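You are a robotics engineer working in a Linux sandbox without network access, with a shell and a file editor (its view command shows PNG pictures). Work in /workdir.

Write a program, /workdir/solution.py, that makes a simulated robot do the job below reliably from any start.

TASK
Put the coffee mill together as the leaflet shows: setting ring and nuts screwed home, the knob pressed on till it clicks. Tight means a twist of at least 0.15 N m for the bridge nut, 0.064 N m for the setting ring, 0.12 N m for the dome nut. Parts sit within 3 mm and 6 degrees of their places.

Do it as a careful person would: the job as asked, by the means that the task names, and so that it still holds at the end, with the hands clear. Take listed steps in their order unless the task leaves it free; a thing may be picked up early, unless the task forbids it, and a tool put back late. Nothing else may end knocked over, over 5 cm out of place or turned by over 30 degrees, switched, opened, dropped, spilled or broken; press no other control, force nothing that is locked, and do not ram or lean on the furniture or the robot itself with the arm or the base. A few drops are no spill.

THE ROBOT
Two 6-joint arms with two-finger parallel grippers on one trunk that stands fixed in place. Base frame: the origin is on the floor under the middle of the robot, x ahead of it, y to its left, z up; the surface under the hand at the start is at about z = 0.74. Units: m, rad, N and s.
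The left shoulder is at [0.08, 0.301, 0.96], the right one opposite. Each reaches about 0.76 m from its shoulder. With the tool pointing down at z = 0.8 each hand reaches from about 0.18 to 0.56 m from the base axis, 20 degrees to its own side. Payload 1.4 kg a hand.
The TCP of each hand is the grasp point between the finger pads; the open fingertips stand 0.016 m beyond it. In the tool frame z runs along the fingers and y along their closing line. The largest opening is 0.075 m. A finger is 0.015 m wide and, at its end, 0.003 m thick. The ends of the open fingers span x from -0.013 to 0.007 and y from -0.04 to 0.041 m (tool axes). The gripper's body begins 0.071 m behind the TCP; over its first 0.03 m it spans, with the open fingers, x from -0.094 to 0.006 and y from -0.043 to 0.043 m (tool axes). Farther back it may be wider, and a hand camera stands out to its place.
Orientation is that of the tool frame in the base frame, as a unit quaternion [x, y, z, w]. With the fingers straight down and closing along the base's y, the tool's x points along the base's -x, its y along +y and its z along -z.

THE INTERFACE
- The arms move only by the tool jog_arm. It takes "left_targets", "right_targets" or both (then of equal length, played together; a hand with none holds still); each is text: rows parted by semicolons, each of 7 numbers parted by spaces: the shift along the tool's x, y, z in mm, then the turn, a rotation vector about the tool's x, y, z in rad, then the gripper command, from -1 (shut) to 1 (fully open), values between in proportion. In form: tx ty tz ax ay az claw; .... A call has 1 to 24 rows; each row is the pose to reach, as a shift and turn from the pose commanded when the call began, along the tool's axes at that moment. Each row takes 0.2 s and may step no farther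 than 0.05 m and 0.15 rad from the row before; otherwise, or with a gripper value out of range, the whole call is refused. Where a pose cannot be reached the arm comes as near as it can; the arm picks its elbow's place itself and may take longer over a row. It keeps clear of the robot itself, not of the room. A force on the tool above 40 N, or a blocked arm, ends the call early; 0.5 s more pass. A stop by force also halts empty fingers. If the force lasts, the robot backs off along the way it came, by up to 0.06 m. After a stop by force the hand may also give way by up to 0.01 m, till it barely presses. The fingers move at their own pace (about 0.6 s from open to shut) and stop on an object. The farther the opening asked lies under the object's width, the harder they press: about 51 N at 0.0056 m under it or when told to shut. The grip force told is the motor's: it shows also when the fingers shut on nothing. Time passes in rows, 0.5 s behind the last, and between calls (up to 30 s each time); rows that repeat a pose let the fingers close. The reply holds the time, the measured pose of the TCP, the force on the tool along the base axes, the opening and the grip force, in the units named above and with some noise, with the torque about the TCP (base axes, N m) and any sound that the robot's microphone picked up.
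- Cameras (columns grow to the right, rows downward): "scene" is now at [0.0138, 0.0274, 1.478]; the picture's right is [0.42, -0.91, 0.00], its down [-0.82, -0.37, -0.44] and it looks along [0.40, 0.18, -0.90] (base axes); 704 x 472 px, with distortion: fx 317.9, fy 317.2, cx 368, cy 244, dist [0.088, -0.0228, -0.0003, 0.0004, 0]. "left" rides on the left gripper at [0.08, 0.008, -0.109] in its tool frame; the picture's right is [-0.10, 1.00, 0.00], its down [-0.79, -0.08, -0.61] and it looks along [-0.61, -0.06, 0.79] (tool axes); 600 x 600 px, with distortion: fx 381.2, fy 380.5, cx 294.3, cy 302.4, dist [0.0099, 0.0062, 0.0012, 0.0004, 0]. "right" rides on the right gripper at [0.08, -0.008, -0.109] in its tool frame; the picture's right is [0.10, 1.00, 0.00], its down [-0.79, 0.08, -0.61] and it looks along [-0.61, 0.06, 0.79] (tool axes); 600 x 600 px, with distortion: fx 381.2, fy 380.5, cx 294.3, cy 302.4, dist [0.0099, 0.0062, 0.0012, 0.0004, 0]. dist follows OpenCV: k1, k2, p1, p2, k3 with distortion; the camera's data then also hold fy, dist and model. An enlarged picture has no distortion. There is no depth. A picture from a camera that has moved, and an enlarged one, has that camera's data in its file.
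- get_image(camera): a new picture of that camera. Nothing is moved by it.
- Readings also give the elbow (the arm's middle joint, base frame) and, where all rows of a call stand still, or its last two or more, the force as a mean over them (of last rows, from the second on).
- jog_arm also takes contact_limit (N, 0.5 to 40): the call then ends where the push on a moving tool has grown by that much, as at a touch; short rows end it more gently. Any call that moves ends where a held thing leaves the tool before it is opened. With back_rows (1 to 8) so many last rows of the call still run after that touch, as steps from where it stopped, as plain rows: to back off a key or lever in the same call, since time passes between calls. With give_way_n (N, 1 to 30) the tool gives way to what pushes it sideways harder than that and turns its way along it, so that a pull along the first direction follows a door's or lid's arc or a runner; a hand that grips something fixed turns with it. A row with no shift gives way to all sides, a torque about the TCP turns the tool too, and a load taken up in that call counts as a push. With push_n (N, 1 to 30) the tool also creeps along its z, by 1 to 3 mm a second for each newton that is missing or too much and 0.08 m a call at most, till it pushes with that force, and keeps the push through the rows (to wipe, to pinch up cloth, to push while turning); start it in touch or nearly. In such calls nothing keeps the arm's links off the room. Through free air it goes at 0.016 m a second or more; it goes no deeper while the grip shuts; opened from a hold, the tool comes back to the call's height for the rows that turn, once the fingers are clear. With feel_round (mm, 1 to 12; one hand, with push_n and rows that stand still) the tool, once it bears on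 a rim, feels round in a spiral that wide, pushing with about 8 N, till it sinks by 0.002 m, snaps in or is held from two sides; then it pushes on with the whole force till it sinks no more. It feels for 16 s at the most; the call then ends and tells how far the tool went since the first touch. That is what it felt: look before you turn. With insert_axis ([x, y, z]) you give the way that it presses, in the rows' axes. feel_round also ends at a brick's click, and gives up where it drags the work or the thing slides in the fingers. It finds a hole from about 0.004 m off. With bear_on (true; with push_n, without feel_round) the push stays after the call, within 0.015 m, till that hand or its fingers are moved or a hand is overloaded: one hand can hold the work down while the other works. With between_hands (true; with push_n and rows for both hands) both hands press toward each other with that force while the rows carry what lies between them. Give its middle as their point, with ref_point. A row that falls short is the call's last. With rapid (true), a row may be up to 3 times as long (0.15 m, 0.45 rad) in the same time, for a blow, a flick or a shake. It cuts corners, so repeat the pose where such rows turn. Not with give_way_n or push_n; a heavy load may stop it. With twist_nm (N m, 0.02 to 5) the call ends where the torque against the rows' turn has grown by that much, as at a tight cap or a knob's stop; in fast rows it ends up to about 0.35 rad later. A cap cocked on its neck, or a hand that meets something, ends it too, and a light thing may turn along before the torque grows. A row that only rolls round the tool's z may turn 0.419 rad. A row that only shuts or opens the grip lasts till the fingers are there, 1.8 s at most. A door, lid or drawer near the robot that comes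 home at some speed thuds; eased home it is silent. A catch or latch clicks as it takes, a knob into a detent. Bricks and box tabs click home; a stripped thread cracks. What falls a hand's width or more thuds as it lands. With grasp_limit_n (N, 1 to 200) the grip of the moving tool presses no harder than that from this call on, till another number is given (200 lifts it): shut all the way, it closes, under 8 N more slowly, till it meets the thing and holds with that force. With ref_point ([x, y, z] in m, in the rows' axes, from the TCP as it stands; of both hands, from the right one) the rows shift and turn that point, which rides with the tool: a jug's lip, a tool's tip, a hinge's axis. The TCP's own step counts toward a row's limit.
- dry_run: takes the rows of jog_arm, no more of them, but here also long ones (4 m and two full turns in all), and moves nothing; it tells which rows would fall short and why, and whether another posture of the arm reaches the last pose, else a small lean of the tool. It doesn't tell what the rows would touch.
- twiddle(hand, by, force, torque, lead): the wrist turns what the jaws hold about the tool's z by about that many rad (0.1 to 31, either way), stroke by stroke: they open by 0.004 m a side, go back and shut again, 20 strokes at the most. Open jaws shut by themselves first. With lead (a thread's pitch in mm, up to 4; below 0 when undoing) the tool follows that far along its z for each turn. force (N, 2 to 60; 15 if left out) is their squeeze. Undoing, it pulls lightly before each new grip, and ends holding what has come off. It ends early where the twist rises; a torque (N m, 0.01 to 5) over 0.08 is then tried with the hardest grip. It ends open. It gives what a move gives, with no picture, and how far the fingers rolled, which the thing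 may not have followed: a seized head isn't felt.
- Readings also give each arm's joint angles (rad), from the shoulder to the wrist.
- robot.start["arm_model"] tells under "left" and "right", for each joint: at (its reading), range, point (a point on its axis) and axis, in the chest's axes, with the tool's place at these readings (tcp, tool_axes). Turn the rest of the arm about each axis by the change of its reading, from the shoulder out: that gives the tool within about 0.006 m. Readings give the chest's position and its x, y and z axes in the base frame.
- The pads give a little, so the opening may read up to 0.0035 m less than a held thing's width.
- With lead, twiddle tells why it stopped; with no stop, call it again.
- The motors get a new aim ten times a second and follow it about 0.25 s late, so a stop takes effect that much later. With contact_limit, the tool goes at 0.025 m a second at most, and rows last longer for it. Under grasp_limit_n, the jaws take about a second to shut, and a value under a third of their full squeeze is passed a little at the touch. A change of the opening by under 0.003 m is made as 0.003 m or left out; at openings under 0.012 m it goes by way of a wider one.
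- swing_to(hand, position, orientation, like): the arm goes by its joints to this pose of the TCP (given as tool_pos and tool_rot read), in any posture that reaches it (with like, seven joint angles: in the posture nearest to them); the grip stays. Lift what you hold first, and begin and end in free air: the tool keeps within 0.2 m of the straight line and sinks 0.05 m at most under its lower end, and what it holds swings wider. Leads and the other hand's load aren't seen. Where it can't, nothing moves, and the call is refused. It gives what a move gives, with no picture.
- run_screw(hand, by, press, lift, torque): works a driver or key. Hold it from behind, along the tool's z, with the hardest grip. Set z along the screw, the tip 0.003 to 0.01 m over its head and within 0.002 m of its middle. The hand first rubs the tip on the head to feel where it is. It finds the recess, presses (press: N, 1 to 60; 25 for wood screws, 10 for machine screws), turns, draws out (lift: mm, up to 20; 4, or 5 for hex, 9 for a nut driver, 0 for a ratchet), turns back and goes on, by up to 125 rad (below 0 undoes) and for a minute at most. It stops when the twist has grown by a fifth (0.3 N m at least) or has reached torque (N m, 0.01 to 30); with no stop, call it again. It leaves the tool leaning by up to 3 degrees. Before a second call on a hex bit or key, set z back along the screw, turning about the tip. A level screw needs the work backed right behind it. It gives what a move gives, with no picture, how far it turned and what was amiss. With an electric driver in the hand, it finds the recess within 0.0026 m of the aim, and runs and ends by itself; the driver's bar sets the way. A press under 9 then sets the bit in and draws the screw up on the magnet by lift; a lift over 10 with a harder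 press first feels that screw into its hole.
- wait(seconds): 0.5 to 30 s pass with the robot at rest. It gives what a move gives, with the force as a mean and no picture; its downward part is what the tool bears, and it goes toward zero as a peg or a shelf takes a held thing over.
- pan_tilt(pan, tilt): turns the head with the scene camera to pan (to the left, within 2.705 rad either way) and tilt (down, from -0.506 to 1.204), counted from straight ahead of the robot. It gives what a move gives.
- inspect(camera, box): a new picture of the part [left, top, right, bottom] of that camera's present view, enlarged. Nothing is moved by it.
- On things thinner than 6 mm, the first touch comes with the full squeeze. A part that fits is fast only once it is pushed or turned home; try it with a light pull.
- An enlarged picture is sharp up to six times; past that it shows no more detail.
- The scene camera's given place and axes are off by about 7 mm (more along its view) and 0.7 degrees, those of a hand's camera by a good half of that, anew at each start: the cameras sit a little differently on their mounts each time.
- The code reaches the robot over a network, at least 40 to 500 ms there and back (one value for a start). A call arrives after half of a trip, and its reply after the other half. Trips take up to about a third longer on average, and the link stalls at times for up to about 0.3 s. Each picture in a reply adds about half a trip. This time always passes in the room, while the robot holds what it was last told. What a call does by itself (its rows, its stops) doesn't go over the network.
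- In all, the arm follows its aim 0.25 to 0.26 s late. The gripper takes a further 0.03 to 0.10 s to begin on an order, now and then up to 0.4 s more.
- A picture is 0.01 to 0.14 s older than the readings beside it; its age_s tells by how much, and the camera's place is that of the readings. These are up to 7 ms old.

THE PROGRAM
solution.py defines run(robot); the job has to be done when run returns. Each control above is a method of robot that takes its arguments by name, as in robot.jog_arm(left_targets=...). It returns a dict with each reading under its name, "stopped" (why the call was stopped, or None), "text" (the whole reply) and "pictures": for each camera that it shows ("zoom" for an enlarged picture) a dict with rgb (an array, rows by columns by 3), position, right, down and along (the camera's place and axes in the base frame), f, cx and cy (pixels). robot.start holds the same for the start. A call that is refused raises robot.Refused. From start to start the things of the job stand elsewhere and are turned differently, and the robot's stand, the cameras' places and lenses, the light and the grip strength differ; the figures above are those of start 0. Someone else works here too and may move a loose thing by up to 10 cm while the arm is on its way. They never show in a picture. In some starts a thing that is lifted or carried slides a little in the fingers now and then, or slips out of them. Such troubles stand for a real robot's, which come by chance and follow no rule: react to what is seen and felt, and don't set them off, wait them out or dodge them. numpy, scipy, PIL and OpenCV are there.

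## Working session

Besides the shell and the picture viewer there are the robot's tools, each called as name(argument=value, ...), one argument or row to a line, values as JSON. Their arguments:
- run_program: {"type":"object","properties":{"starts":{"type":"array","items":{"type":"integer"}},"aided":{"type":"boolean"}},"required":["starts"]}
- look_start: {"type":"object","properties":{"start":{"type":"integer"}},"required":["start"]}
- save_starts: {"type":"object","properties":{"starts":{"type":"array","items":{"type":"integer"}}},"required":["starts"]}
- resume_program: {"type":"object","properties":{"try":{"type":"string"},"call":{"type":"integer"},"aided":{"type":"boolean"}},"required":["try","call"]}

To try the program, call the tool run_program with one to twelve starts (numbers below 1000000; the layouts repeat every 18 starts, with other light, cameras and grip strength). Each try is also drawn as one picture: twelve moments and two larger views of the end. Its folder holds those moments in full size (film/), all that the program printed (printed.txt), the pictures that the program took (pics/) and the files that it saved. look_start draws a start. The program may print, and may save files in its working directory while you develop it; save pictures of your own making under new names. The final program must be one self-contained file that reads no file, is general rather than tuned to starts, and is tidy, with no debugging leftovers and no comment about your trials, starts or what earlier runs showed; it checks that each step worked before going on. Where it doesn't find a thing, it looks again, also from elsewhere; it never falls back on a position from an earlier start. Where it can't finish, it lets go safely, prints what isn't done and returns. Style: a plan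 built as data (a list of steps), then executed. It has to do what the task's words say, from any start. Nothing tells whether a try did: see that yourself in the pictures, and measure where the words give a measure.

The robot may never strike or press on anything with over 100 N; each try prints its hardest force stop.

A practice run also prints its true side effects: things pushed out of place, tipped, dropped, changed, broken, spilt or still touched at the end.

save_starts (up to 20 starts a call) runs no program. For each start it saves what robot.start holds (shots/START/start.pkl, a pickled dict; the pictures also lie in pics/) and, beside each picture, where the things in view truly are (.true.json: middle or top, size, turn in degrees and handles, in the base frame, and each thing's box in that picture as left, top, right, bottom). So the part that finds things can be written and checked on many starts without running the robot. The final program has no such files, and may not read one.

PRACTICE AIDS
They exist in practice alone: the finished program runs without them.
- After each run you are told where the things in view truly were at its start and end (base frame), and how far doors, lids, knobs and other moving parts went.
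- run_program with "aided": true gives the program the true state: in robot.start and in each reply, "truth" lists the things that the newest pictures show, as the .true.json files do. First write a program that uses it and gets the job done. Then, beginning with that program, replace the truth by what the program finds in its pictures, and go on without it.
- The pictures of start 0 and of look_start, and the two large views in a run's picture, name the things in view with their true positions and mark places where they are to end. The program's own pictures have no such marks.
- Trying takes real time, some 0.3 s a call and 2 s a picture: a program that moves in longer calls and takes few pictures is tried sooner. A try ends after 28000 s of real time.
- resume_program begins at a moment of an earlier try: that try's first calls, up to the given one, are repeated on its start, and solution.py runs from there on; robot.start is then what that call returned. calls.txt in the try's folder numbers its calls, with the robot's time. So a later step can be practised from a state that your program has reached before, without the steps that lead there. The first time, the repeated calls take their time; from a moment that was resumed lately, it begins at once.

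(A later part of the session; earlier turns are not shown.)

```bash
cd /workdir; cat src/40_shapes.py src/42_hand.py src/45_rest.py src/50_belief.py src/55_match.py
```

```text
# ---------------------------------------------------------------- what the things look like (mm)

def case_shape():
    plate, hole, seat = rounded(123.7, 123.7, 6.0, 7), circle(17.5), circle(22.4)
    top = [level(hole, 57.8), level(plate, 57.8), level(plate, 71.8), level(seat, 71.9), level(seat, 61.9),
           level(hole, 61.9), level(hole, 57.8)]
    pillars = [('brass', lathe([(5.7, 71.8), (5.7, 108.1), (0, 108.1)], 20, (x, 0))) for x in (-51, 51)]
    studs = [('steel', lathe([(2.7, 108.1), (2.7, 127.3), (1.9, 128.4), (0, 128.4)], 16, (x, 0))) for x in (-51, 51)]
    wood = [slab(rounded(126.6, 126.6, 1.0), 2.6, 9.8), block(-54.6, -45.4, -54.6, 54.6, 9.8, 57.8),
            block(45.4, 54.6, -54.6, 54.6, 9.8, 57.8), block(-45.4, 45.4, 45.4, 54.5, 9.8, 57.8), np.array(top)]
    bar = ('black', block(-45, 45, -8.8, 8.8, 53, 57.7))
    return Shape([('walnut', piece) for piece in wood] + pillars + studs + [bar], [level(circle(4.7), 57.8)])


def drawer_shape():
    outer, inner = rounded(87.6, 94.5) + (0, 13.3), rounded(78.0, 89.7) + (0, 10.9)
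    box = capped(level(outer, 0.2), level(outer, 37.5), level(inner, 37.5), level(inner, 5.0))
    knob = lathe([(4.0, 0), (4.0, 10.4), (8.9, 10.4), (8.9, 19.9), (0, 19.9)], 20) @ rot((np.pi / 2, 0, 0)).T
    return Shape([('walnut', block(-49.6, 49.6, -41.2, -34.0, 0.3, 43.5)), ('brass', knob + (0, -41.2, 24.0)),
                  ('oak', box)])


def bridge_shape():
    a = np.linspace(-np.pi / 2, np.pi / 2, 9)
    b = np.linspace(0.75, np.pi - 0.75, 8)
    half = np.vstack([np.c_[np.cos(a), np.sin(a)] * 10.8 + (51, 0), np.c_[np.cos(b), np.sin(b)] * 15.85])
    holes = [circle(7.6), circle(3.8, 16, (-51, 0)), circle(3.8, 16, (51, 0))]
    return Shape([('black', slab(np.vstack([half, -half]), 0.5, 7.7))], [level(hole, 7.7) for hole in holes])


def crank_shape():
    return Shape([('black', lathe([(0, 0.2), (11.8, 0.2), (11.8, 9.5), (0, 9.5)])),
                  ('black', block(10, 76, -5.7, 5.7, 5.2, 8.4)),
                  ('black', lathe([(0, 5.2), (8.9, 5.2), (8.9, 9.0), (0, 9.0)], 24, (82, 0))),
                  ('steel', lathe([(2.7, 9.0), (2.7, 26.6), (0, 26.6)], 16, (82, 0)))],
                 [level(rounded(6.1, 6.1), 9.5)])


def board_shape(*fixtures):
    return Shape([('pine', piece) for piece in (slab(rounded(279.3, 299.7), 0.2, 9.6), *fixtures)])


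def peg(x, y, *profile):
    return lathe([*profile, (0, profile[-1][1])], 16, (x, y))


def turned(paint, profile):
    return Shape([(paint, profile)], turned=True)


SHAPES = {
    'case': case_shape(),
    'drawer': drawer_shape(),
    'ring burr': turned('steel', lathe([(15.0, 0), (21.8, 0), (21.8, 17.4), (21.3, 17.9), (18.7, 17.9), (15.0, 0)], 36)),
    'spindle': turned('steel', lathe([(0, 0), (4.0, 0), (4.0, 5.0), (13.5, 5.0), (13.5, 10.0), (6.7, 27.0), (3.9, 27.0),
                                      (3.9, 82.2), (3.1, 83.0), (3.1, 94.1), (2.4, 94.1), (2.4, 103.2), (0, 103.2)], 20)),
    'funnel': turned('brass', lathe([(22.6, 0.3), (26.0, 0.3), (26.0, 8.5), (41.8, 35.8), (39.7, 35.8), (22.6, 8.7),
                                     (22.6, 0.3)], 44)),
    'bridge': bridge_shape(),
    'bush': turned('copper', lathe([(4.4, 0.2), (6.9, 0.2), (6.9, 6.2), (10.9, 6.2), (10.9, 14.0), (10.3, 14.8),
                                    (4.4, 14.8), (4.4, 0.2)])),
    'bridge nut': turned('brass', tube(3.5, 9.6, 10.9, 0.6)),
    'thrust washer': turned('red', tube(4.6, 14.0, 1.9)),
    'setting ring': turned('brass', tube(4.3, 17.5, 8.9, 0.7)),
    'lock washer': turned('steel', tube(4.6, 11.9, 1.8)),
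    'crank': crank_shape(),
    'dome nut': turned('steel', lathe([(0, 0), (8.6, 0), (8.6, 12.2), (4.0, 15.8), (0, 15.8)])),
    'knob': turned('walnut', lathe([(0, 0.2), (8.4, 0.2), (9.0, 6.6), (13.5, 21.0), (13.8, 23.6), (11.5, 31.2),
                                    (5.8, 33.9), (0, 34.8)])),
    'left board': board_shape(lathe([(9, 9.6), (9, 17), (4.5, 17), (4.5, 9.6)], 16, (70, 25)),
                              block(28, 36, -86, -46, 9.6, 19), block(88, 96, -86, -46, 9.6, 19)),
    'right board': board_shape(peg(-14, 92, (8, 9.6), (8, 19), (3.5, 19), (3.5, 22)),
                               peg(-92, 4, (8, 9.6), (8, 19), (3.5, 19), (3.5, 22)), peg(-92, 92, (3.5, 9.6), (3.5, 22)),
                               block(-18, -10, -16, 24, 9.6, 19), block(44, 52, -10, 18, 9.6, 24)),
    'leaflet': Shape([('paper', capped(*(np.array([(x, -96.5, 0), (x, 96.5, 0), (x, 0, 265)], float)
                                         for x in (-210, 210))))]),
}
NAMES = [name for kind in SHAPES for name in ((kind + ' 1', kind + ' 2') if kind == 'bridge nut' else (kind,))]
# What the heavier things weigh in the hand (kg), and where (mm). The case is never lifted.
MASSES = {'case': (0.0, (0, 0, 0)), 'drawer': (0.08, (0, 0, 15)), 'ring burr': (0.08, (0, 0, 8)), 'spindle': (0.08, (0, 0, 27)),
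          'funnel': (0.08, (0, 0, 20)), 'bridge': (0.1, (0, 0, 4)), 'setting ring': (0.06, (0, 0, 4)),
          'crank': (0.05, (27, 0, 7))}
# ---------------------------------------------------------------- the hand and what it takes up (tool axes)

TIP = 0.016
WIDEST = 0.075
# Sections of a finger in mm: z, far edge, near edge, inner bevel, thickness at the near and far edge, bevel's start.
FINGER = np.array([(-71, -94, 7.2, 5, 25, 25, -17), (-60, -94, 7.2, 5, 25, 25, -17), (-52, -73, 7.8, 4.7, 21.4, 23.2, -17),
                   (-41, -50, 7.2, 2.6, 18.5, 19.5, -14), (-28, -36.8, 7.2, 2.2, 13, 13.7, -8.3),
                   (-11, -25.6, 6.8, 1.2, 6.3, 6.3, 0.3), (0, -19, 6.5, 0.5, 4.8, 4.5, 5.9),
                   (14.8, -6.3, 6.4, 0.7, 2.2, 2.2, 6), (16, -3.5, 4.8, 0.1, 1.3, 1.8, 3.5)], float)
# Boxes (low and high corner): palm, wrist motors, the camera's strut, the camera.
HOUSINGS = np.array([[(-95, -50, -101), (7, 50, -71)], [(-76, -32, -200), (-12, 32, -101)],
                     [(-20, -15, -130), (80, 15, -104)], [(70, -24, -135), (103, 24, -101)]]) * MM
PLATE = Shape([('black', block(-100, 150, -450, 450, 810, 893))])
PALM = Shape([('black', block(-95, 8, -58, 58, -101, -68))])
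SHELL = Shape([('black', block(*(box / MM).T.ravel())) for box in HOUSINGS])
LINKS = [(radius, Shape([('black', lathe([(0, -40), (radius / MM, -40), (radius / MM, length / MM + 40),
                                          (0, length / MM + 40)], 8))]))
         for radius, length in ((0.05, UPPER_ARM), (0.045, norm(FOREARM)), (0.042, WRIST))]


def fingers_shape(opening):
    sections = [np.array([(far, 0), (start, 0), (near, bevel), (near, thick), (far, thick_far)]) + (0, opening / 2 / MM)
                for _, far, near, bevel, thick, thick_far, start in FINGER]
    return Shape([('black', capped(*(level((s * (1, side))[::side], z) for s, z in zip(sections, FINGER[:, 0]))))
                  for side in (-1, 1)])


def box_distance(points, low, high):
    return np.linalg.norm(np.maximum(np.maximum(low - points, points - high), 0), axis=-1)


def finger_distance(points, opening):
    """About how far points (tool axes) are from the fingers."""
    x, y, z = points.T
    far, thick = (np.interp(z, FINGER[:, 0] * MM, FINGER[:, k] * MM) for k in (1, 5))
    across = np.abs(y) - opening / 2
    outside = [np.maximum(z - TIP, -0.071 - z), np.maximum((far - x) * 0.72, x - 0.007),
               np.maximum(-across, (across - thick) * 0.95)]
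    return np.linalg.norm(np.maximum(outside, 0), axis=0) + np.minimum(np.max(outside, 0), 0)


def hand_corners(opening):
    """Points on the fingers' edges, and the corners of the housings."""
    z = np.array([16, 14.8, 8, 0, -11, -28, -44, -60])
    far, near, thick = (np.interp(z, FINGER[:, 0], FINGER[:, k]) for k in (1, 2, 5))
    fingers = [np.c_[x, side * (opening / 2 / MM + y), z] * MM for x in (far, near) for y in (0 * z, thick) for side in (-1, 1)]
    boxes = [(x, y, z) for box in HOUSINGS for x in box[:, 0] for y in box[:, 1] for z in box[:, 2]]
    return np.vstack(fingers), np.array(boxes)
# ---------------------------------------------------------------- how things lie

# Turned things that can lie on their side, and by how much their axis is then off the vertical (degrees).
LYING = {'spindle': 96.8, 'bush': 90, 'bridge nut': 90, 'setting ring': 90, 'dome nut': 88, 'knob': 74, 'ring burr': 90}


def lying(kind):
    """The pose of a thing on its side, with its middle over the origin."""
    T = turn(y=np.radians(LYING[kind]))
    T[:3, 3] = -apply(T, SHAPES[kind].centre)[0], 0, -apply(T, SHAPES[kind].corners)[:, 2].min()
    return T
# ---------------------------------------------------------------- what is known, and how well

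class Frame:
    """A pose, and how a change in each of the unknowns would nudge it."""

    def __init__(self, T, J):
        self.T, self.J = T, J

    def __matmul__(self, local):
        T = self.T @ local
        J = self.J.copy()
        J[:3] -= skew(T[:3, 3] - self.T[:3, 3]) @ self.J[3:]
        return Frame(T, J)

    def seen_from(self, other):
        local = inv(other.T) @ self.T
        return Frame(local, twice(other.T[:3, :3].T) @ (self.J - (other @ local).J))


def twice(R):
    return np.kron(np.eye(2), R)


def spread(*deviations):
    return np.diag(np.square(np.hstack(deviations)))


class Belief:
    """One Kalman filter over all unknown poses and calibrations."""

    ROOM = 240

    def __init__(self):
        self.values, self.slots = {}, {}
        self.P = np.zeros((self.ROOM, self.ROOM))

    def put(self, name, value, covariance):
        """Set an unknown afresh, independent of all others."""
        if name not in self.slots:
            first = max((s.stop for s in self.slots.values()), default=0)
            self.slots[name] = slice(first, first + len(covariance))
        s = self.slots[name]
        self.values[name] = value
        self.P[s] = self.P[:, s] = 0
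        self.P[s, s] = covariance

    def blur(self, name, covariance, keep=1.0):
        s = self.slots[name]
        if keep < 1:
            self.values[name] = self.values[name] * keep
            self.P[s] *= keep
            self.P[:, s] *= keep
        self.P[s, s] += covariance

    def fixed(self, T):
        return Frame(T, np.zeros((6, self.ROOM)))

    def follow(self, parent, name):
        """The frame that the unknown pose of this name makes within its parent."""
        frame = parent @ self.values[name]
        frame.J[:, self.slots[name]] += twice(parent.T[:3, :3])
        return frame

    def replace(self, name, frame):
        """Let the unknown pose of this name be a frame derived from the others."""
        s = self.slots[name]
        rows = frame.J @ self.P
        own = rows @ frame.J.T
        self.P[s], self.P[:, s] = rows, rows.T
        self.P[s, s] = own
        self.values[name] = frame.T

    def doubt(self, frame):
        return frame.J @ self.P @ frame.J.T

    def learn(self, J, information, pull):
        """Take in a measurement of J times the unknowns: its information, and that times the surprise."""
        PJ = self.P @ J.T
        gain = PJ @ np.linalg.inv(np.eye(len(J)) + information @ J @ PJ)
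        step = gain @ pull
        self.P -= gain @ information @ PJ.T
        self.P = (self.P + self.P.T) / 2
        for name, value in self.values.items():
            change = step[self.slots[name]]
            self.values[name] = nudged(value, change) if value.ndim == 2 else value + change

    def observe(self, J, surprise, deviations):
        weights = np.diag(1 / np.square(deviations))
        self.learn(J, weights, weights @ surprise)
# ---------------------------------------------------------------- fitting a shape to a picture

class Trace:
    """The visible edges of a shape at T (camera's frame), and how a nudge of T would move them across themselves."""

    def __init__(self, view, shape, T, others, count=160):
        self.view, self.shape = view, shape
        self.points, self.edges, self.rim = outline(view, shape, T, others, count)
        self.move(T)

    def move(self, T):
        view, shape = self.view, self.shape
        self.T = T
        there = apply(T, self.points)
        self.pixels = view.pixels(there)
        self.normals = edge_normals(view, shape, T, self.points, self.edges)
        self.zoom = view.f / max(np.median(there[:, 2]), 0.03) if len(there) else 1.0
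        push = np.c_[self.normals, -(self.normals * there[:, :2]).sum(1) / there[:, 2]] * view.f / there[:, 2:]
        twist = np.cross(there - T[:3, 3], push)
        if shape.turned:
            twist -= np.outer(twist @ T[:3, 2], T[:3, 2])
        swell = (push * (unit(shape.sides[self.edges].sum(1)) @ T[:3, :3].T)).sum(1)
        self.slopes = np.c_[push, twist, swell]


class Fit:
    """A shape drawn onto the edges of a picture, beginning at start. It is expected at mean, with that doubt.

    A seventh unknown lets the shape swell a little, so that bevels and glare do not pass for distance."""

    def __init__(self, view, shape, start, mean, doubt, others, width):
        stiffness = np.linalg.inv(np.pad(doubt, (0, 1)) + spread([2e-5] * 3, [2e-4] * 3, 1.5e-4))
        trace = Trace(view, shape, start, others)
        self.T, self.quality, self.trace = start, 0.0, trace
        finest = max(0.8, 0.16 * MM * trace.zoom)
        widths = np.geomspace(max(width, finest), finest, 2 + int(2 * np.log2(max(width / finest, 1))))
        for k, width in enumerate(widths):
            if k and k == len(widths) - 2:
                trace = Trace(view, shape, self.T, others)
            if len(trace.points) < 12:
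                return
            trace.move(self.T)
            J = trace.slopes
            offsets, strengths = peaks(view.contrast(trace.pixels, trace.normals, int(3 * width + 2)))
            home, step = np.r_[gap(self.T, mean), 0], np.zeros(7)
            for _ in range(4):
                near = strengths * np.exp(-0.5 * ((offsets - (J @ step)[:, None]) / width) ** 2)
                total = near.sum(1)
                found, trust = (near * offsets).sum(1) / (total + 1e-12), total / (total + 0.15)
                weights = trust * min(0.25, 16 / len(J)) / width ** 2
                information, pull = J.T @ (J * weights[:, None]), J.T @ (weights * found)
                step = np.linalg.solve(information * 8 + stiffness, pull * 8 + stiffness @ home)
            self.T = nudged(self.T, step[:6])
        self.trace, self.hits = trace, near.max(1)
        self.quality = float(self.hits.mean())
        share = information[:6, 6] / (information[6, 6] + stiffness[6, 6])
        self.information = information[:6, :6] - np.outer(share, information[6, :6])
        self.pull = pull[:6] - share * pull[6] - self.information @ home[:6]
        moved = np.linalg.solve(self.information + stiffness[:6, :6], self.pull)
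        self.surprise = float(moved @ stiffness[:6, :6] @ moved)

    def merit(self):
        return self.quality - 0.006 * self.surprise if self.quality else -1.0


def likely_starts(view, trace, doubt, count=3):
    """Poses within the doubt at which the traced edges lie best on those of the picture."""
    T, pixels = trace.T, trace.pixels
    there = apply(T, trace.points)
    centre = there.mean(0)
    flat = np.c_[np.eye(2), -centre[:2] / centre[2]] * view.f / centre[2]
    slide = flat @ np.c_[np.eye(3), -skew(centre - T[:3, 3])]
    scatter = slide @ doubt @ slide.T + np.eye(2)
    gain = doubt @ slide.T @ np.linalg.inv(scatter)
    sizes, ways = np.linalg.eigh(doubt - gain @ slide @ doubt)
    root = ways * np.sqrt(np.maximum(sizes, 0))
    _, bends, modes = np.linalg.svd(trace.slopes[:, :6] @ root / np.sqrt(len(pixels)), full_matrices=False)
    scale = min(1.0, 1 / (trace.shape.grain * trace.zoom) * 1.3, 3.0 / max(bends[0], 1e-3))
    steps = [np.linspace(-2.4, 2.4, n + 1)[:-1] + 2.4 / n for n in np.clip(bends[:3] * scale, 0, 3).round().astype(int) * 2 + 1]
    reach = np.minimum(np.sqrt(np.diag(scatter)) * 3.5 + 2, 200)
    edges = EdgeMap(view, pixels.min(0) - reach - 3 * bends[0], pixels.max(0) + reach + 3 * bends[0], scale)
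    reach = np.ceil(reach * scale).astype(int)
    shifts = np.stack(np.meshgrid(*(np.arange(-r, r + 1) / scale for r in reach)), -1)
    unlikely = 0.006 * np.einsum('ijk,kl,ijl->ij', shifts, np.linalg.inv(scatter), shifts)
    some = np.linspace(0, len(pixels) - 1, min(len(pixels), 70)).astype(int)
    found = []
    for amounts in itertools.product(*steps):
        bend = root @ modes[:3].T @ amounts
        score = edges.slide(view.pixels(apply(nudged(T, bend), trace.points[some])), trace.normals[some], reach)
        score = score - unlikely - 0.006 * np.dot(amounts, amounts)
        found += [(score[at], bend + gain @ shifts[at]) for at in summits(score, count)]
    found.sort(key=lambda item: -item[0])
    kept = []
    for score, nudge in found:
        apart = (np.sqrt(np.mean((trace.slopes[:, :6] @ (nudge - other)) ** 2)) * scale > 1.6 for other in kept)
        if len(kept) < count and score > found[0][0] - 0.12 and all(apart):
            kept.append(nudge)
    return [nudged(T, nudge) for nudge in kept], 1.6 / scale


def summits(score, count):
    """Where a table has its highest local maxima."""
    score = np.ascontiguousarray(score, np.float32)
    rows, columns = np.nonzero(score >= cv2.dilate(score, np.ones((5, 5), np.uint8)))
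    best = np.argsort(-score[rows, columns])[:count]
    return list(zip(rows[best], columns[best]))


def match(view, shape, T, doubt, others):
    """The best fit of a shape that is expected at T (camera's frame), or None if too little of it shows."""
    trace = Trace(view, shape, T, others)
    if len(trace.points) < 16:
        return None
    slopes = trace.slopes[:, :6]
    width = 1.5 * np.sqrt(np.mean(((slopes @ doubt) * slopes).sum(1)))
    starts = [T]
    if width > max(2.0, 0.6 * shape.grain * trace.zoom):
        starts, width = likely_starts(view, trace, doubt)
    return max((Fit(view, shape, start, T, doubt, others, width) for start in starts), key=Fit.merit)
```

```bash
cd /workdir; cat src/60_arm.py src/62_world.py src/65_rig.py
```

```text
# ---------------------------------------------------------------- an arm as it really stands

# How far a joint's command must run ahead of it before it moves (rad), how hard it then pulls (N m / rad),
# and how far it moves the tool (m / rad).
STICKING = np.array([3.8, 13.0, 7.5, 4.5, 6.3, 6.8]) * 1e-3
STIFFNESS = np.array([80.0, 80.0, 80.0, 10.0, 10.0, 10.0])
LEVERS = np.array([0.4, 0.4, 0.35, 0.25, 0.17, 0.08])
DRIFT = spread([0.7 * MM] * 3, [0.003] * 3)


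class Arm:
    """The readings of one arm, and its true pose as learnt from pictures.

    The joints are off by a constant, by their give under weight and by their play; what is left over drifts."""

    def __init__(self, hand, start, belief):
        self.hand, self.belief = hand, belief
        self.q = joint_angles(hand, start['arm_model'][hand]['at'])
        self.aim = forward(hand, self.q)
        self.lead = np.zeros(6)
        self.opening = self.asked = WIDEST
        self.load = self.grip = None
        self.mount = inv(self.aim) @ camera_pose(start['pictures'][hand])
        belief.put(hand + ' foot', shift(*foot(hand)), spread([3 * MM] * 3, [0.01] * 3))
        belief.put(hand + ' joints', np.r_[np.zeros(6), 1, 0.5, 4, 4, np.full(3, 3), np.full(6, -1.2)] * 1e-3,
                   spread([0.015] * 3, [0.035] * 3, 0.003, 0.003, 0.01, 0.01, [0.005] * 3, [0.0015] * 6))
        belief.put(hand + ' tool', pose(), spread([1.5 * MM] * 3, [0.008] * 3))
        belief.put(hand + ' drift', np.zeros(6), DRIFT)
        belief.put(hand + ' camera', self.mount, spread([3.5 * MM] * 3, [0.006] * 3))

    def read(self, T):
        """Take note of a reading of the tool's pose."""
        q = inverse(self.hand, T)
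        moved = norm((q - self.q) * LEVERS)
        if moved > 0.4 * MM:
            keep = np.exp(-moved / 0.12 - 0.1)
            self.belief.blur(self.hand + ' drift', DRIFT * (1 - keep ** 2), keep)
        self.q, self.lead = q, inverse(self.hand, self.aim) - q - self.sag(q)

    def sag(self, q):
        """How much farther the joints must be told to go to bear the load."""
        if not self.load:
            return np.zeros(6)
        mass, middle = MASSES.get(self.load.kind, (0.02, (0, 0, 0)))
        lever = forward(self.hand, q)[:3, :3] @ apply(self.load.local, np.array(middle) * MM)
        return jacobian(self.hand, q).T @ np.r_[UP, np.cross(lever, UP)] * mass * 9.81 / STIFFNESS

    def frame(self, q=None):
        """Where the tool truly is at these readings."""
        hand, belief = self.hand, self.belief
        q = self.q if q is None else q
        weight = weight_torques(hand, q)
        errors = np.c_[np.eye(6), np.diag(weight)[:, 1:5], np.diag(np.tanh(weight / 0.15))[:, 3:],
                       np.diag(np.clip(self.lead / STICKING * 1.3, -1, 1))]
        q = q + errors @ belief.values[hand + ' joints']
        base = belief.follow(belief.fixed(pose()), hand + ' foot')
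        frame = base @ (shift(*-foot(hand)) @ forward(hand, q))
        frame.J[:, belief.slots[hand + ' joints']] += jacobian(hand, q) @ errors
        frame = belief.follow(frame, hand + ' tool')
        frame.J[:, belief.slots[hand + ' drift']] += np.eye(6)
        return Frame(nudged(frame.T, belief.values[hand + ' drift']), frame.J)

    @property
    def T(self):
        return self.frame().T

    def camera(self):
        return self.belief.follow(self.frame(), self.hand + ' camera')

    def solve(self, T):
        """The readings at which the tool truly is at T."""
        q = inverse(self.hand, T)
        for _ in range(3):
            q = inverse(self.hand, nudged(forward(self.hand, q), gap(self.frame(q).T, T)))
        return q

    def solids(self, q=None, opening=None):
        """The hand and the links as they stand, or as they would at other readings."""
        q = self.q if q is None else q
        T, (_, points, _) = self.frame(q).T, skeleton(self.hand, q)
        links = [(shape, pose(swing(UP, unit(b - a)), a)) for (_, shape), a, b in zip(LINKS, points[1:], points[2:])]
        return [(fingers_shape(opening or self.opening), T), (PALM, T), (SHELL, T), *links]

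    def skin(self, q=None, opening=None):
        return np.vstack([apply(T, np.vstack([shape.skin[0], shape.corners])) for shape, T in self.solids(q, opening)])
# ---------------------------------------------------------------- the things on the table

TABLE, BOARD = 0.74, 0.01


class Body:
    """A thing whose pose is kept within its parent: the room (None), the arm that holds it, or the case."""

    def __init__(self, name, kind, belief):
        self.name, self.kind, self.belief = name, kind, belief
        self.shape = SHAPES[kind]
        self.cloud = self.shape.cloud()
        if kind in BOARDS:
            self.cloud = self.cloud[self.cloud[:, 2] > BOARD]
        self.parent, self.known = None, False

    def frame(self):
        return self.belief.follow(self.parent.frame() if self.parent else self.belief.fixed(pose()), self.name)

    @property
    def T(self):
        return self.frame().T

    @property
    def local(self):
        return self.belief.values[self.name]

    def put(self, T, doubt, parent=None):
        self.belief.put(self.name, T, doubt)
        self.parent, self.known = parent, True

    def hand_to(self, parent):
        frame = self.frame()
        self.belief.replace(self.name, frame.seen_from(parent.frame()) if parent else frame)
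        self.parent = parent

    def respin(self, by):
        """Count the turn of a round body from elsewhere."""
        self.belief.values[self.name] = self.local @ turn(z=by)

    def unsettle(self, shifts, turns, about=None):
        """It may have moved by about this much (m, rad) along its parent's axes, turning about a point of its own."""
        arm = np.eye(6)
        arm[:3, 3:] = skew(self.local[:3, :3] @ (self.shape.centre if about is None else about))
        self.belief.blur(self.name, arm @ spread(np.broadcast_to(shifts, 3), np.broadcast_to(turns, 3)) @ arm.T)

    def level_at(self, height, deviation=0.2 * MM):
        """It is known to stand upright at this height within its parent."""
        frame = self.belief.follow(self.belief.fixed(pose()), self.name)
        self.belief.observe(frame.J[2:5], np.r_[height - frame.T[2, 3], rotvec(swing(frame.T[:3, 2], UP))[:2]],
                            (deviation, 0.004, 0.004))


BOARDS = ('left board', 'right board')


class World:
    """The arms, the things and the room between them."""

    def __init__(self, start):
        self.belief = Belief()
        self.arms = {hand: Arm(hand, start, self.belief) for hand in SIDES}
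        self.bodies = {name: Body(name, name.rstrip(' 12'), self.belief) for name in NAMES}
        self.belief.put('scene camera', pose(), spread(5 * MM, 5 * MM, 9 * MM, [0.01] * 3))

    def __getitem__(self, name):
        return self.bodies[name]

    def known(self, *apart):
        return [body for body in self.bodies.values() if body.known and body not in apart]

    def floor(self, points, margin=0.002):
        """Height of the table or board under the points; a board counts from margin outside its edges."""
        height = np.full(points.shape[:-1], TABLE)
        for board in (self[name] for name in BOARDS if self[name].known):
            within = np.abs(apply(inv(board.local), points)[..., :2]) < board.shape.high[:2] + margin
            height[within.all(-1)] = TABLE + BOARD
        return height

    def obstacles(self, arm, *apart, arms=True):
        """Points on all that an arm must keep clear of, other than the table and the boards' tops."""
        clouds = [apply(body.T, body.cloud) for body in self.known(arm.load, *apart)]
        clouds += [other.skin() for other in self.arms.values() if arms and other is not arm]
        edges = [np.linspace((PLATE.high[0], -0.45, z), (PLATE.high[0], 0.45, z), 60) for z in (0.81, 0.85, 0.893)]
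        return np.vstack(clouds + edges)

    def headroom(self, tools, opening):
        """How far the fingers and the housings are above the table, for one tool pose or many."""
        rooms = []
        for corners in hand_corners(opening):
            points = corners @ np.swapaxes(tools[..., :3, :3], -1, -2) + tools[..., None, :3, 3]
            room = np.minimum(points[..., 2] - self.floor(points), box_distance(points, PLATE.low, PLATE.high) - 0.005)
            rooms.append(room.min(-1))
        return rooms

    def clearance(self, hand, T, opening, obstacles, floor=True):
        """The least gap around the fingers, and around the rest of the arm, with the tool at T."""
        fingers, rest = self.headroom(T, opening)
        fingers = fingers if floor else 1.0
        near = apply(inv(T), obstacles[((obstacles - apply(T, (0, 0, -0.09))) ** 2).sum(1) < 0.19 ** 2])
        fingers = finger_distance(near[near[:, 2] > -0.1], opening).min(initial=fingers)
        near = near[near[:, 2] < -0.03]
        rest = min(box_distance(near, *box).min(initial=rest) for box in HOUSINGS)
        joints = skeleton(hand, inverse(hand, T))[1]
        for (radius, _), a, b in zip(LINKS[1:], joints[2:], joints[3:]):
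            tall = obstacles[obstacles[:, 2] > min(a[2], b[2]) - 0.08] - a
            along = np.clip(tall @ (b - a) / norm(b - a) ** 2, 0, 1)
            rest = min(np.linalg.norm(tall - np.outer(along, b - a), axis=1).min(initial=1), b[2] - TABLE - BOARD,
                       rest + radius) - radius
        return fingers, rest

    def load_clearance(self, shape, T, obstacles):
        corners = apply(T, shape.corners)
        near = obstacles[((obstacles - apply(T, shape.centre)) ** 2).sum(1) < (shape.radius + 0.05) ** 2]
        return box_distance(apply(inv(T), near), shape.low, shape.high).min(initial=(corners[:, 2] - self.floor(corners)).min())
# ---------------------------------------------------------------- driving the robot

class Trouble(Exception):
    """A step has not gone as it should."""


class Rig:
    """The robot's controls, with the joints' friction made up for."""

    def __init__(self, robot, world):
        self.robot, self.world = robot, world
        self.reply = robot.start
        self.squeeze = 200

    def call(self, control, **arguments):
        try:
            reply = getattr(self.robot, control)(**arguments)
        except self.robot.Refused as refusal:
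            raise Trouble(f'{control} was refused: {refusal}') from refusal
        self.reply = reply
        self.take_readings()
        return reply

    def take_readings(self):
        for hand, arm in self.world.arms.items():
            told = forward(hand, joint_angles(hand, self.reply[hand + '_joint angles']))
            arm.read(pose(told[:3, :3], self.reply[hand + '_tool_pos']))
            arm.opening = self.reply[hand + '_width']

    def swing(self, arm, q):
        """Go to these joint angles by the robot's own control, after which its aim is known for certain."""
        aim = forward(arm.hand, q)
        self.call('swing_to', hand=arm.hand, position=aim[:3, 3].tolist(),
                  orientation=Rotation.from_matrix(aim[:3, :3]).as_quat().tolist())
        arm.aim = aim
        self.take_readings()

    def command(self, arm, aims, **options):
        """Play these commanded joint angles, a row each. Tells whether all were played."""
        rows = [arm.aim]
        for q in aims:
            aim = forward(arm.hand, q + arm.sag(q))
            step = gap(rows[-1], aim)
            count = int(max(norm(step[:3]) / 0.048, norm(step[3:]) / 0.146) / (3 if options.get('rapid') else 1)) + 1
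            rows += [nudged(aim, step * ((k + 1) / count - 1)) for k in range(count)]
        for first in range(1, len(rows), 24):
            chunk = rows[first:first + 24]
            steps = [inv(arm.aim) @ T for T in chunk]
            text = ';'.join(' '.join(f'{v:.5f}' for v in (*step[:3, 3] / MM, *rotvec(step[:3, :3]), arm.asked / WIDEST * 2 - 1))
                            for step in steps)
            reply = self.call('jog_arm', **{arm.hand + '_targets': text}, **options)
            whole = not reply['stopped'] and not any('out of reach' in key for key in reply)
            arm.aim = chunk[-1] if whole else forward(arm.hand, arm.q + arm.sag(arm.q))
            self.take_readings()
            if not whole:
                return False
        return True

    def follow(self, arm, path, pace=1.0, **options):
        """Move the joints through a path of readings, easing in and out."""
        path = np.vstack([arm.q, path])
        lengths = np.maximum(np.linalg.norm(np.diff(path, axis=0) * LEVERS, axis=1) / 0.035,
                             np.abs(np.diff(path, axis=0)).max(1) / 0.125) / pace
        along = np.r_[0, np.cumsum(lengths + 1e-9)]
        count = int(np.ceil(along[-1] + 1.5 * min(along[-1], 1.5)))
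        speeds = np.minimum(np.minimum(np.arange(count), np.arange(count)[::-1]) + 1, 3)
        marks = np.cumsum(speeds) / speeds.sum() * along[-1]
        rows = np.array([np.interp(marks, along, joint) for joint in path.T]).T
        aims, lead, last = [], np.clip(arm.lead, -STICKING / 2, STICKING / 2), arm.q
        for q in rows:
            moves = np.abs(q - last) > 0.0018
            lead = np.where(moves, np.sign(q - last) * STICKING, lead)
            last = np.where(moves, q, last)
            aims.append(last + lead)
        return self.command(arm, aims, **options)

    def nudge(self, arm, change):
        """Turn the joints by a little, first taking up their friction."""
        way = np.sign(change) * (np.abs(change) > 0.001)
        lead = np.where(way, way * np.maximum(way * arm.lead, 0.7 * STICKING) + 0.8 * change,
                        np.clip(arm.lead, -STICKING / 2, STICKING / 2))
        return self.command(arm, [arm.q + lead])

    def settle(self, arm, goal, point=pose(), tolerances=(0.55 * MM, 0.55 * MM, 1.3 * MM, 0.017, 0.017, 0.025)):
        """Bring a frame that rides with the tool to the goal. The wrist does the finest part of it."""
        weights = 1 / np.array(tolerances)
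        for _ in range(7):
            T = arm.T
            miss = gap(T @ point, goal) * weights
            if np.abs(miss).max() < 1:
                return True
            J = jacobian(arm.hand, arm.q)
            J[:3] -= skew((T @ point - T)[:3, 3]) @ J[3:]
            J = J * weights[:, None]
            for reluctance in ((60, 1e4, 1e4, 30, 30, 30), (20, 20, 20, 10, 10, 10)):
                change = np.linalg.solve(J.T @ J + spread(reluctance), J.T @ miss)
                if np.abs(miss - J @ change).max() < 0.75:
                    break
            self.nudge(arm, change)
        return False

    def glide(self, arm, *goals, pace=0.6, **options):
        """Move the tool in straight lines."""
        path, T = [], arm.T
        for goal in goals:
            step = gap(T, goal)
            count = int(max(norm(step[:3]) / 0.012, norm(step[3:]) / 0.1)) + 1
            path += [arm.solve(nudged(T, step * (k + 1) / count)) for k in range(count)]
            T = goal
        return self.follow(arm, np.clip(path, *LIMITS.T), pace, **options)

    def press(self, arm, force, rest=None, rows=3):
        """Lean on what the tool touches with this force (N), from where it stands or from the readings rest."""
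        rest = arm.q if rest is None else rest
        torques = jacobian(arm.hand, rest)[:3].T @ force
        aim, last = rest + torques / STIFFNESS + STICKING * np.tanh(torques / STIFFNESS / STICKING), arm.q + arm.lead
        return self.command(arm, np.linspace(last, aim, rows + 1)[1:])

    def relax(self, arm):
        """Stop leaning on anything."""
        self.command(arm, np.linspace(arm.q + arm.lead, arm.q, 3)[1:])

    def grip(self, arm, opening, squeeze=200, relaxed=False):
        """Set the fingers' opening, or shut them with that force."""
        if relaxed:
            self.relax(arm)
        arm.asked = min(opening, WIDEST)
        self.command(arm, [arm.q + arm.lead], grasp_limit_n=squeeze)

    def travel(self, arm, q, opening=None):
        """Go to these readings by a free way: straight if that is clear, else over the top."""
        world, hand = self.world, arm.hand
        obstacles = world.obstacles(arm)
        error = inv(forward(hand, arm.q)) @ arm.T, inv(forward(hand, q)) @ arm.frame(q).T
        wide = max(arm.opening, opening or 0)

        def room(q, share):
            T = forward(hand, q) @ nudged(error[0], gap(*error) * share)
            gaps = world.clearance(hand, T, wide, obstacles)
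            return min(*gaps, world.load_clearance(arm.load.shape, T @ arm.load.local, obstacles) if arm.load else 1)

        def shortfall(path):
            steps = [np.linspace(a, b, int(np.abs((b - a) * LEVERS).sum() / 0.015) + 2)[1:] for a, b in zip(path, path[1:])]
            steps = np.vstack(steps)
            ends = np.minimum(*(np.abs((steps - end) * LEVERS).sum(1) * 0.2 + least
                                for end, least in zip((path[0], path[-1]), at_ends)))
            worst = 0.0
            for k in np.argsort(np.abs(np.arange(len(steps)) - len(steps) / 2)):
                worst = max(worst, min(0.025, ends[k]) - room(steps[k], k / len(steps)))
                if worst >= best[0]:
                    break
            return worst

        at_ends = room(arm.q, 0) - 0.002, room(q, 1) - 0.002
        best = (0.02, None)
        for path in self.ways(hand, arm.q, q):
            best = min(best, (shortfall(path), path), key=lambda item: item[0])
            if best[0] <= 0:
                break
        if best[0] > 0.012:
            raise Trouble(f'no free way for the {hand} arm')
        arm.asked = arm.asked if opening is None else min(opening, WIDEST)
        if not self.follow(arm, best[1][1:], 0.8 if arm.load else 1.1):
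            raise Trouble(f'the {hand} arm was stopped on its way')

    @staticmethod
    def ways(hand, start, end):
        """Paths between two sets of joint angles, from the most direct to the most cautious."""
        def raised(q, height, inward):
            T = forward(hand, q)
            out = unit((T[:3, 3] - foot(hand)) * (1, 1, 0))
            T[:3, 3] += UP * max(height - T[2, 3], 0) - out * inward
            lifted = inverse(hand, T)
            return np.clip(lifted, LIMITS[:, 0] + 0.06, LIMITS[:, 1] - 0.06)

        yield [start, end]
        for inward in (0.0, 0.07, 0.15):
            for height in (0.84, 0.89, 0.94, 0.99, 1.04):
                up, over = raised(start, height, inward), raised(end, height, inward)
                yield [start, up, over, end]
                yield [start, raised(start, height, 0), up, np.r_[over[0], up[1:]], over, raised(end, height, 0), end]

    def park(self, arm):
        """Fold an arm away to its own side, out of the head's view."""
        q = np.array([-SIDES[arm.hand] * 1.5, -0.1, 1.85, 1.3, 0.0, 0.0])
        if np.abs(q - arm.q).max() > 0.1:
            self.travel(arm, q)
```

```bash
cd /workdir; cat src/70_eyes.py src/75_holds.py src/77_route.py
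```

```text
# ---------------------------------------------------------------- looking

class Eyes:
    """Takes pictures and lets the belief learn from them."""

    def __init__(self, rig):
        self.rig, self.world, self.belief = rig, rig.world, rig.world.belief
        self.whole = {camera: View(picture) for camera, picture in rig.robot.start['pictures'].items()}

    def camera(self, view):
        if view.camera == 'scene':
            return self.belief.follow(self.belief.fixed(view.told), 'scene camera')
        return self.world.arms[view.camera].camera()

    def picture(self, camera, points=None, least=150):
        """A new picture, enlarged around the points if any are given."""
        whole, robot = self.whole[camera], self.rig.robot
        whole.camera = camera
        if points is None:
            view = View(robot.get_image(camera=camera)['pictures'][camera])
        else:
            whole.T = self.camera(whole).T
            pixels = np.clip(whole.project(points), 0, whole.size)
            aspect = whole.size / whole.size[0]
            half = min(max((np.ptp(pixels, axis=0) / aspect).max() * 0.55 + 12, least / 2), whole.size[0] / 2) * aspect
            middle = np.clip((pixels.min(0) + pixels.max(0)) / 2, half, whole.size - half)
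            view = View(robot.inspect(camera=camera, box=np.r_[middle - half, middle + half].astype(int).tolist())
                        ['pictures']['zoom'])
        view.camera, whole.told = camera, view.told
        if camera != 'scene':
            arm = self.world.arms[camera]
            arm.read(view.told @ inv(arm.mount))
        view.T = self.camera(view).T
        return view

    def blinds(self, view):
        """The parts of the robot that may hide something in a view."""
        solids = [(PLATE, pose())]
        for hand, arm in self.world.arms.items():
            solids += arm.solids()[:2 if hand == view.camera else None]
        return solids

    def in_the_way(self, view, body, blinds):
        back = inv(view.T)
        return [(shape, back @ T) for shape, T in blinds + [(other.shape, other.T) for other in self.world.known(body)]]

    def fit(self, view, body, blinds):
        frame = body.frame().seen_from(self.camera(view))
        return frame, match(view, body.shape, frame.T, self.belief.doubt(frame), self.in_the_way(view, body, blinds))

    def measure(self, view, body, blinds, least=0.4):
        """Fit a body to a view and learn from it. Returns the fit if it was good."""
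        frame, fit = self.fit(view, body, blinds)
        if fit is None or fit.quality < least or fit.surprise > 30:
            return None
        self.belief.learn(frame.J, fit.information, fit.pull)
        view.T = self.camera(view).T
        return fit

    def follow_slide(self, view, body, pinch):
        """Allow for a slide in the fingers if the picture is explained clearly better by one."""
        blinds, before = self.blinds(view), self.belief.P.copy()
        merits = []
        for shifts, turns in ((0, 0), ((2.5 * MM, 0.3 * MM, 2.5 * MM), (0.02, 0.1, 0.02))):
            body.unsettle(shifts, turns, pinch)
            fit = self.fit(view, body, blinds)[1]
            merits.append(fit.merit() if fit else -1)
        if merits[1] < merits[0] + 0.06:
            self.belief.P = before

    def take_in(self, view, apart=()):
        """Learn from all known things that show in a view. Returns the good fits by body."""
        blinds, shown = self.blinds(view), []
        for body in self.world.known(self.world['leaflet'], *apart):
            pixels = view.project(apply(body.T, body.shape.skin[0]))
            pixels = pixels[view.within(pixels)]
            if len(pixels) > (8 if body.kind in BOARDS else 60):
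                shown.append((body.kind in BOARDS, -np.ptp(pixels, axis=0).sum() * len(pixels), body.name))
        fits = {self.world[name]: self.measure(view, self.world[name], blinds) for _, _, name in sorted(shown)}
        return {body: fit for body, fit in fits.items() if fit}

    def look(self, arm, *bodies):
        """Look at these bodies with a hand's camera. Returns the good fits by body."""
        points = np.vstack([apply(body.T, body.shape.corners) for body in bodies]) if bodies else None
        return self.take_in(self.picture(arm.hand, points, 200))

    def find_fingers(self, arm):
        """Learn from the fingers' outline how the hand's camera really sits."""
        tips = [(x, y, z) for x in (-0.02, 0.007) for y in (-arm.opening / 2, arm.opening / 2) for z in (-0.02, TIP)]
        view = self.picture(arm.hand, apply(arm.T, tips), 230)
        frame = arm.frame().seen_from(arm.camera())
        fit = match(view, fingers_shape(arm.opening), frame.T, self.belief.doubt(frame), [(PALM, frame.T @ shift(z=0.012))])
        if fit and fit.quality > 0.25:
            self.belief.learn(frame.J, fit.information, fit.pull)
# ---------------------------------------------------------------- ways to hold a thing

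DOWN = pose(np.diag([-1.0, 1.0, -1.0]))


class Grip:
    """A way to pinch a body. The fingers close along the y axis of place and reach depth (mm) beyond it."""

    def __init__(self, body, place, width, depth, pitch, cost):
        self.place, self.width = place, width * MM
        self.tool = place @ turn(y=pitch) @ DOWN @ shift(z=depth * MM - TIP)
        self.opening = min(self.width + 0.014, WIDEST)
        points = apply(inv(self.tool), body.cloud)
        self.back = min(TIP - points[:, 2].min() + 0.022, 0.065)
        self.room = min(finger_distance(points, self.opening).min(), *(box_distance(points, *box).min() / 3 for box in HOUSINGS))
        self.cost = cost + 2 * short_of(self.room, 0.005)


def short_of(value, enough):
    return np.maximum(1 - value / enough, 0) ** 2


def grips_for(body):
    """Grips at each of a body's places, from above and pitched by up to the most. The first depth is the best."""
    grips = [Grip(body, pose(rot(way), np.array(at) * MM), width, depth, pitch, cost + 0.25 * rank)
             for places, width, depths, most, cost in PINCHES[body.kind] for at, way in places
             for rank, depth in enumerate(depths) for pitch in np.radians(np.arange(-180, 180, 10)) if abs(pitch) <= most]
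    return [grip for grip in grips if grip.room > 0.001]


def on_axis(*heights):
    return [((0, 0, height), (0, 0, 0)) for height in heights]


def both_ways(*places):
    return [(at, rotvec(rot(way) @ rot((0, 0, half)))) for at, way in places for half in (0, np.pi)]


# Where each thing is pinched: places (point and turn), width and depths in mm, the most pitch, and a cost.
PINCHES = {
    'case': [(both_ways(*(((0, y, 68), (0, 0, 0)) for y in (-40, 40))), 43.8, (4,), 0.8, 0)],
    'drawer': [(both_ways(((0, -37.6, 37), (0, 0, 0))), 7.2, (10,), 0.9, 0)],
    'ring burr': [(on_axis(14.5), 43.8, (3.5,), 4, 0), (on_axis(12), 43.8, (5,), 4, 0.6)],
    'spindle': [(on_axis(76), 7.8, (14, 4), 4, 0)],
    'funnel': [(both_ways(((0, 37.2, 30), (-0.535, 0, 0))), 3.0, (9,), 0.9, 0)],
    'bridge': [(both_ways(((0, 0, 4), (0, 0, 0))), 31.7, (6, 3), 0.9, 0)],
    'bush': [(on_axis(11), 21.8, (3.5,), 4, 0)],
    'bridge nut': [(on_axis(6.5), 19.2, (4.8, 3), 4, 0)],
    'thrust washer': [(on_axis(1), 28.0, (3.5, 0.8), 0.9, 0)],
    'setting ring': [(on_axis(5), 35.0, (3.5,), 4, 0)],
    'lock washer': [(on_axis(1), 23.8, (3.0, 0.8), 0.9, 0)],
    'crank': [(both_ways(((0, 0, 5.5), (0, 0, 0))), 23.6, (4.0,), 0.9, 0)],
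    'dome nut': [(on_axis(7.5), 17.2, (5, 3), 4, 0)],
    'knob': [(on_axis(22), 27.2, (7, 4), 4, 0)],
}


def spun(T, count):
    """The pose turned about its own z in even steps."""
    return np.array([T @ turn(z=2 * np.pi * k / count) for k in range(count)])


def levelled(T):
    """The pose turned about its own z until its y is level."""
    return T @ turn(z=np.arctan2(T[2, 1], T[2, 0])) if abs(T[2, 2]) < 0.9995 else T


class Station:
    """Where a body is taken up or let go: any of the poses will do. It comes or leaves along way (m).

    The tool may lean from the vertical by so much. Care weighs against a stretched arm, which moves jerkily."""

    def __init__(self, poses, way=UP * 0.03, lean=np.pi, cost=0.0, care=2.0):
        self.poses, self.way, self.lean, self.cost, self.care = np.array(poses), way, lean, cost, care


class Holds:
    """What it costs an arm to hold a body at a station, by pose and grip. Obstacles are heeded only when needed."""

    def __init__(self, world, arm, station, grips, obstacles):
        self.world, self.arm, self.station, self.grips, self.obstacles = world, arm, station, grips, obstacles
        self.tools = station.poses[:, None] @ np.array([grip.tool for grip in grips])
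        joints = np.array([inverse(arm.hand, shift(*way) @ self.tools) for way in (0 * UP, station.way)])
        room, elbow = leeway(joints).min(0), joints[..., 2].min(0)
        lean = np.arccos(np.clip(-self.tools[..., 2, 2], -1, 1))
        lowest = (self.tools[..., 2, :3] @ np.vstack(hand_corners(0.0)).T).min(-1) + self.tools[..., 2, 3]
        costs = [grip.cost + station.cost for grip in grips] + 0.8 * lean ** 2 + 2 * short_of(room, 0.25)
        costs += station.care * short_of(elbow - LIMITS[2, 0], 1.0)
        self.costs = np.where((room > 0.01) & (lean <= station.lean) & (lowest > TABLE), costs, np.inf)
        self.checked = np.zeros(self.costs.shape, bool)

    def check(self, at):
        """Add to one hold what its lack of room costs. The others grow a little less promising."""
        world, arm, T, grip = self.world, self.arm, self.tools[at], self.grips[at[1]]
        self.checked[at] = True
        self.costs[~self.checked] += 0.01
        least = np.array([world.headroom(T, grip.opening)[0], 1, 1, 1])
        for stop in (T, T @ shift(z=-0.3 * grip.back), T @ shift(z=-grip.back), shift(*self.station.way) @ T):
            gaps = world.clearance(arm.hand, stop, grip.opening, self.obstacles, floor=False)
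            least[1:] = np.minimum(least[1:], (*gaps, leeway(arm.solve(stop))))
            if (least < (0.0002, 0.0003, 0.006, 0.015)).any():
                self.costs[at] = np.inf
                return
        self.costs[at] += short_of(least, np.array([0.0015, 0.006, 0.03, 0.15])) @ (1, 1.5, 3, 2)

    def best(self):
        """The index of the cheapest hold, or None."""
        while np.isfinite(self.costs.min()):
            at = np.unravel_index(self.costs.argmin(), self.costs.shape)
            if self.checked[at]:
                return at
            self.check(at)
        return None
# ---------------------------------------------------------------- how a thing gets from here to there

CHANGE_OF_GRIP = 2.5


def free_spots(world, body, count=24):
    """Level places on the table or the boards with room around them, and how much room (m)."""
    boards = np.vstack([apply(world[name].T, world[name].shape.corners)[:, :2] for name in BOARDS])
    hull = cv2.convexHull(boards.astype(np.float32))
    grid = [(x, y) for x in np.arange(0.21, 0.56, 0.015) for y in np.arange(-0.3, 0.5, 0.015)]
    spots = np.array([(*spot, TABLE) for spot in grid if cv2.pointPolygonTest(hull, spot, True) > 0.025])
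    ring = level(circle(body.shape.radius + 0.008, 12), 0)
    floors = world.floor(spots[:, None] + ring)
    spots[:, 2] = floors[:, 0]
    spots = spots[np.ptp(floors, axis=1) == 0]
    things = np.vstack([apply(other.T, other.cloud) for other in world.known(body)])
    room = cKDTree(things[:, :2]).query(spots[:, :2])[0] - body.shape.radius
    reach = np.max([np.linalg.norm((spots - foot(hand))[:, :2], axis=1) for hand in SIDES], 0)
    chosen = []
    for k in np.argsort(np.maximum(reach, 0.42) - 2 * np.minimum(room, 0.05)):
        if room[k] > 0.012 and len(chosen) < count and all(norm(spots[k] - spots[j]) > 0.04 for j in chosen):
            chosen.append(k)
    return spots[chosen], room[chosen]


def stages(world, body):
    """Stations at which a body can be put down to be taken up again in another way."""
    shape, found = body.shape, []
    for spot, room in zip(*free_spots(world, body)):
        cost = 2 * short_of(room, 0.05)
        if not shape.turned:
            found += [Station([T], cost=cost) for T in spun(shift(*spot), 8)]
            continue
        if body.kind != 'spindle':
            found.append(Station(spun(shift(*spot), 24), cost=cost + (3 if 'washer' in body.kind else 0)))
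        if body.kind in LYING and (body.kind == 'spindle' or body.T[2, 2] < -0.5):
            found += [Station(spun(T @ lying(body.kind), 2), cost=cost + 0.5) for T in spun(shift(*spot), 8)]
    return found


def route(world, body, goal, hands=tuple(SIDES)):
    """The first leg of the cheapest way to the goal: the arm, its grip, the tool's pose, and where to put the body."""
    grips, arms = grips_for(body), [world.arms[hand] for hand in hands]
    obstacles = world.obstacles(arms[0], body, arms=False)

    def holds(station):
        return [Holds(world, arm, station, grips, obstacles) for arm in arms]

    def cheapest(stops):
        while True:
            table = np.array([[each.costs.min(0) for each in stop] for stop in stops])
            cost, path = shortest(table)
            unchecked = []
            for stop, (arm, grip) in path:
                each = stops[stop][arm]
                unchecked += [(each, at) for at in [(each.costs[:, grip].argmin(), grip)] if not each.checked[at]]
            if np.isinf(cost) or not unchecked:
                return cost, path
            for each, at in unchecked:
                if not each.checked[at]:
                    each.check(at)

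    stops = [holds(Station(spun(levelled(body.T), 24) if body.shape.turned else [body.T])), holds(goal)]
    cost, path = cheapest(stops)
    if cost > CHANGE_OF_GRIP + 1 and body.kind != 'case':
        stops += [holds(stage) for stage in stages(world, body)]
        cost, path = cheapest(stops)
    if np.isinf(cost):
        raise Trouble(f'no way to bring the {body.name} to its place')
    (_, (arm, grip)), (stop, _) = path[:2]
    first = stops[0][arm]
    return arms[arm], grips[grip], first.tools[first.costs[:, grip].argmin(), grip], stops[stop][arm].station


def shortest(table):
    """The cheapest chain of holds from stop 0 to stop 1, given their costs by stop, arm and grip."""
    flat = table.reshape(len(table), -1)
    held, trails = flat[0], [[(0, k)] for k in range(flat.shape[1])]
    best = np.inf, []
    for _ in range(3 if len(flat) > 2 else 1):
        k = (held + flat[1]).argmin()
        best = min(best, (held[k] + flat[1, k], trails[k] + [(1, k)]), key=lambda item: item[0])
        if len(flat) > 2:
            put = held + flat[2:]
            by = put.argmin(1)
            taken = put.min(1)[:, None] + CHANGE_OF_GRIP + flat[2:]
            held = taken.min(0)
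            trails = [trails[by[m]] + [(m + 2, by[m]), (m + 2, k)] for k, m in enumerate(taken.argmin(0))]
    return best[0], [(stop, divmod(k, table.shape[2])) for stop, k in best[1]]
```

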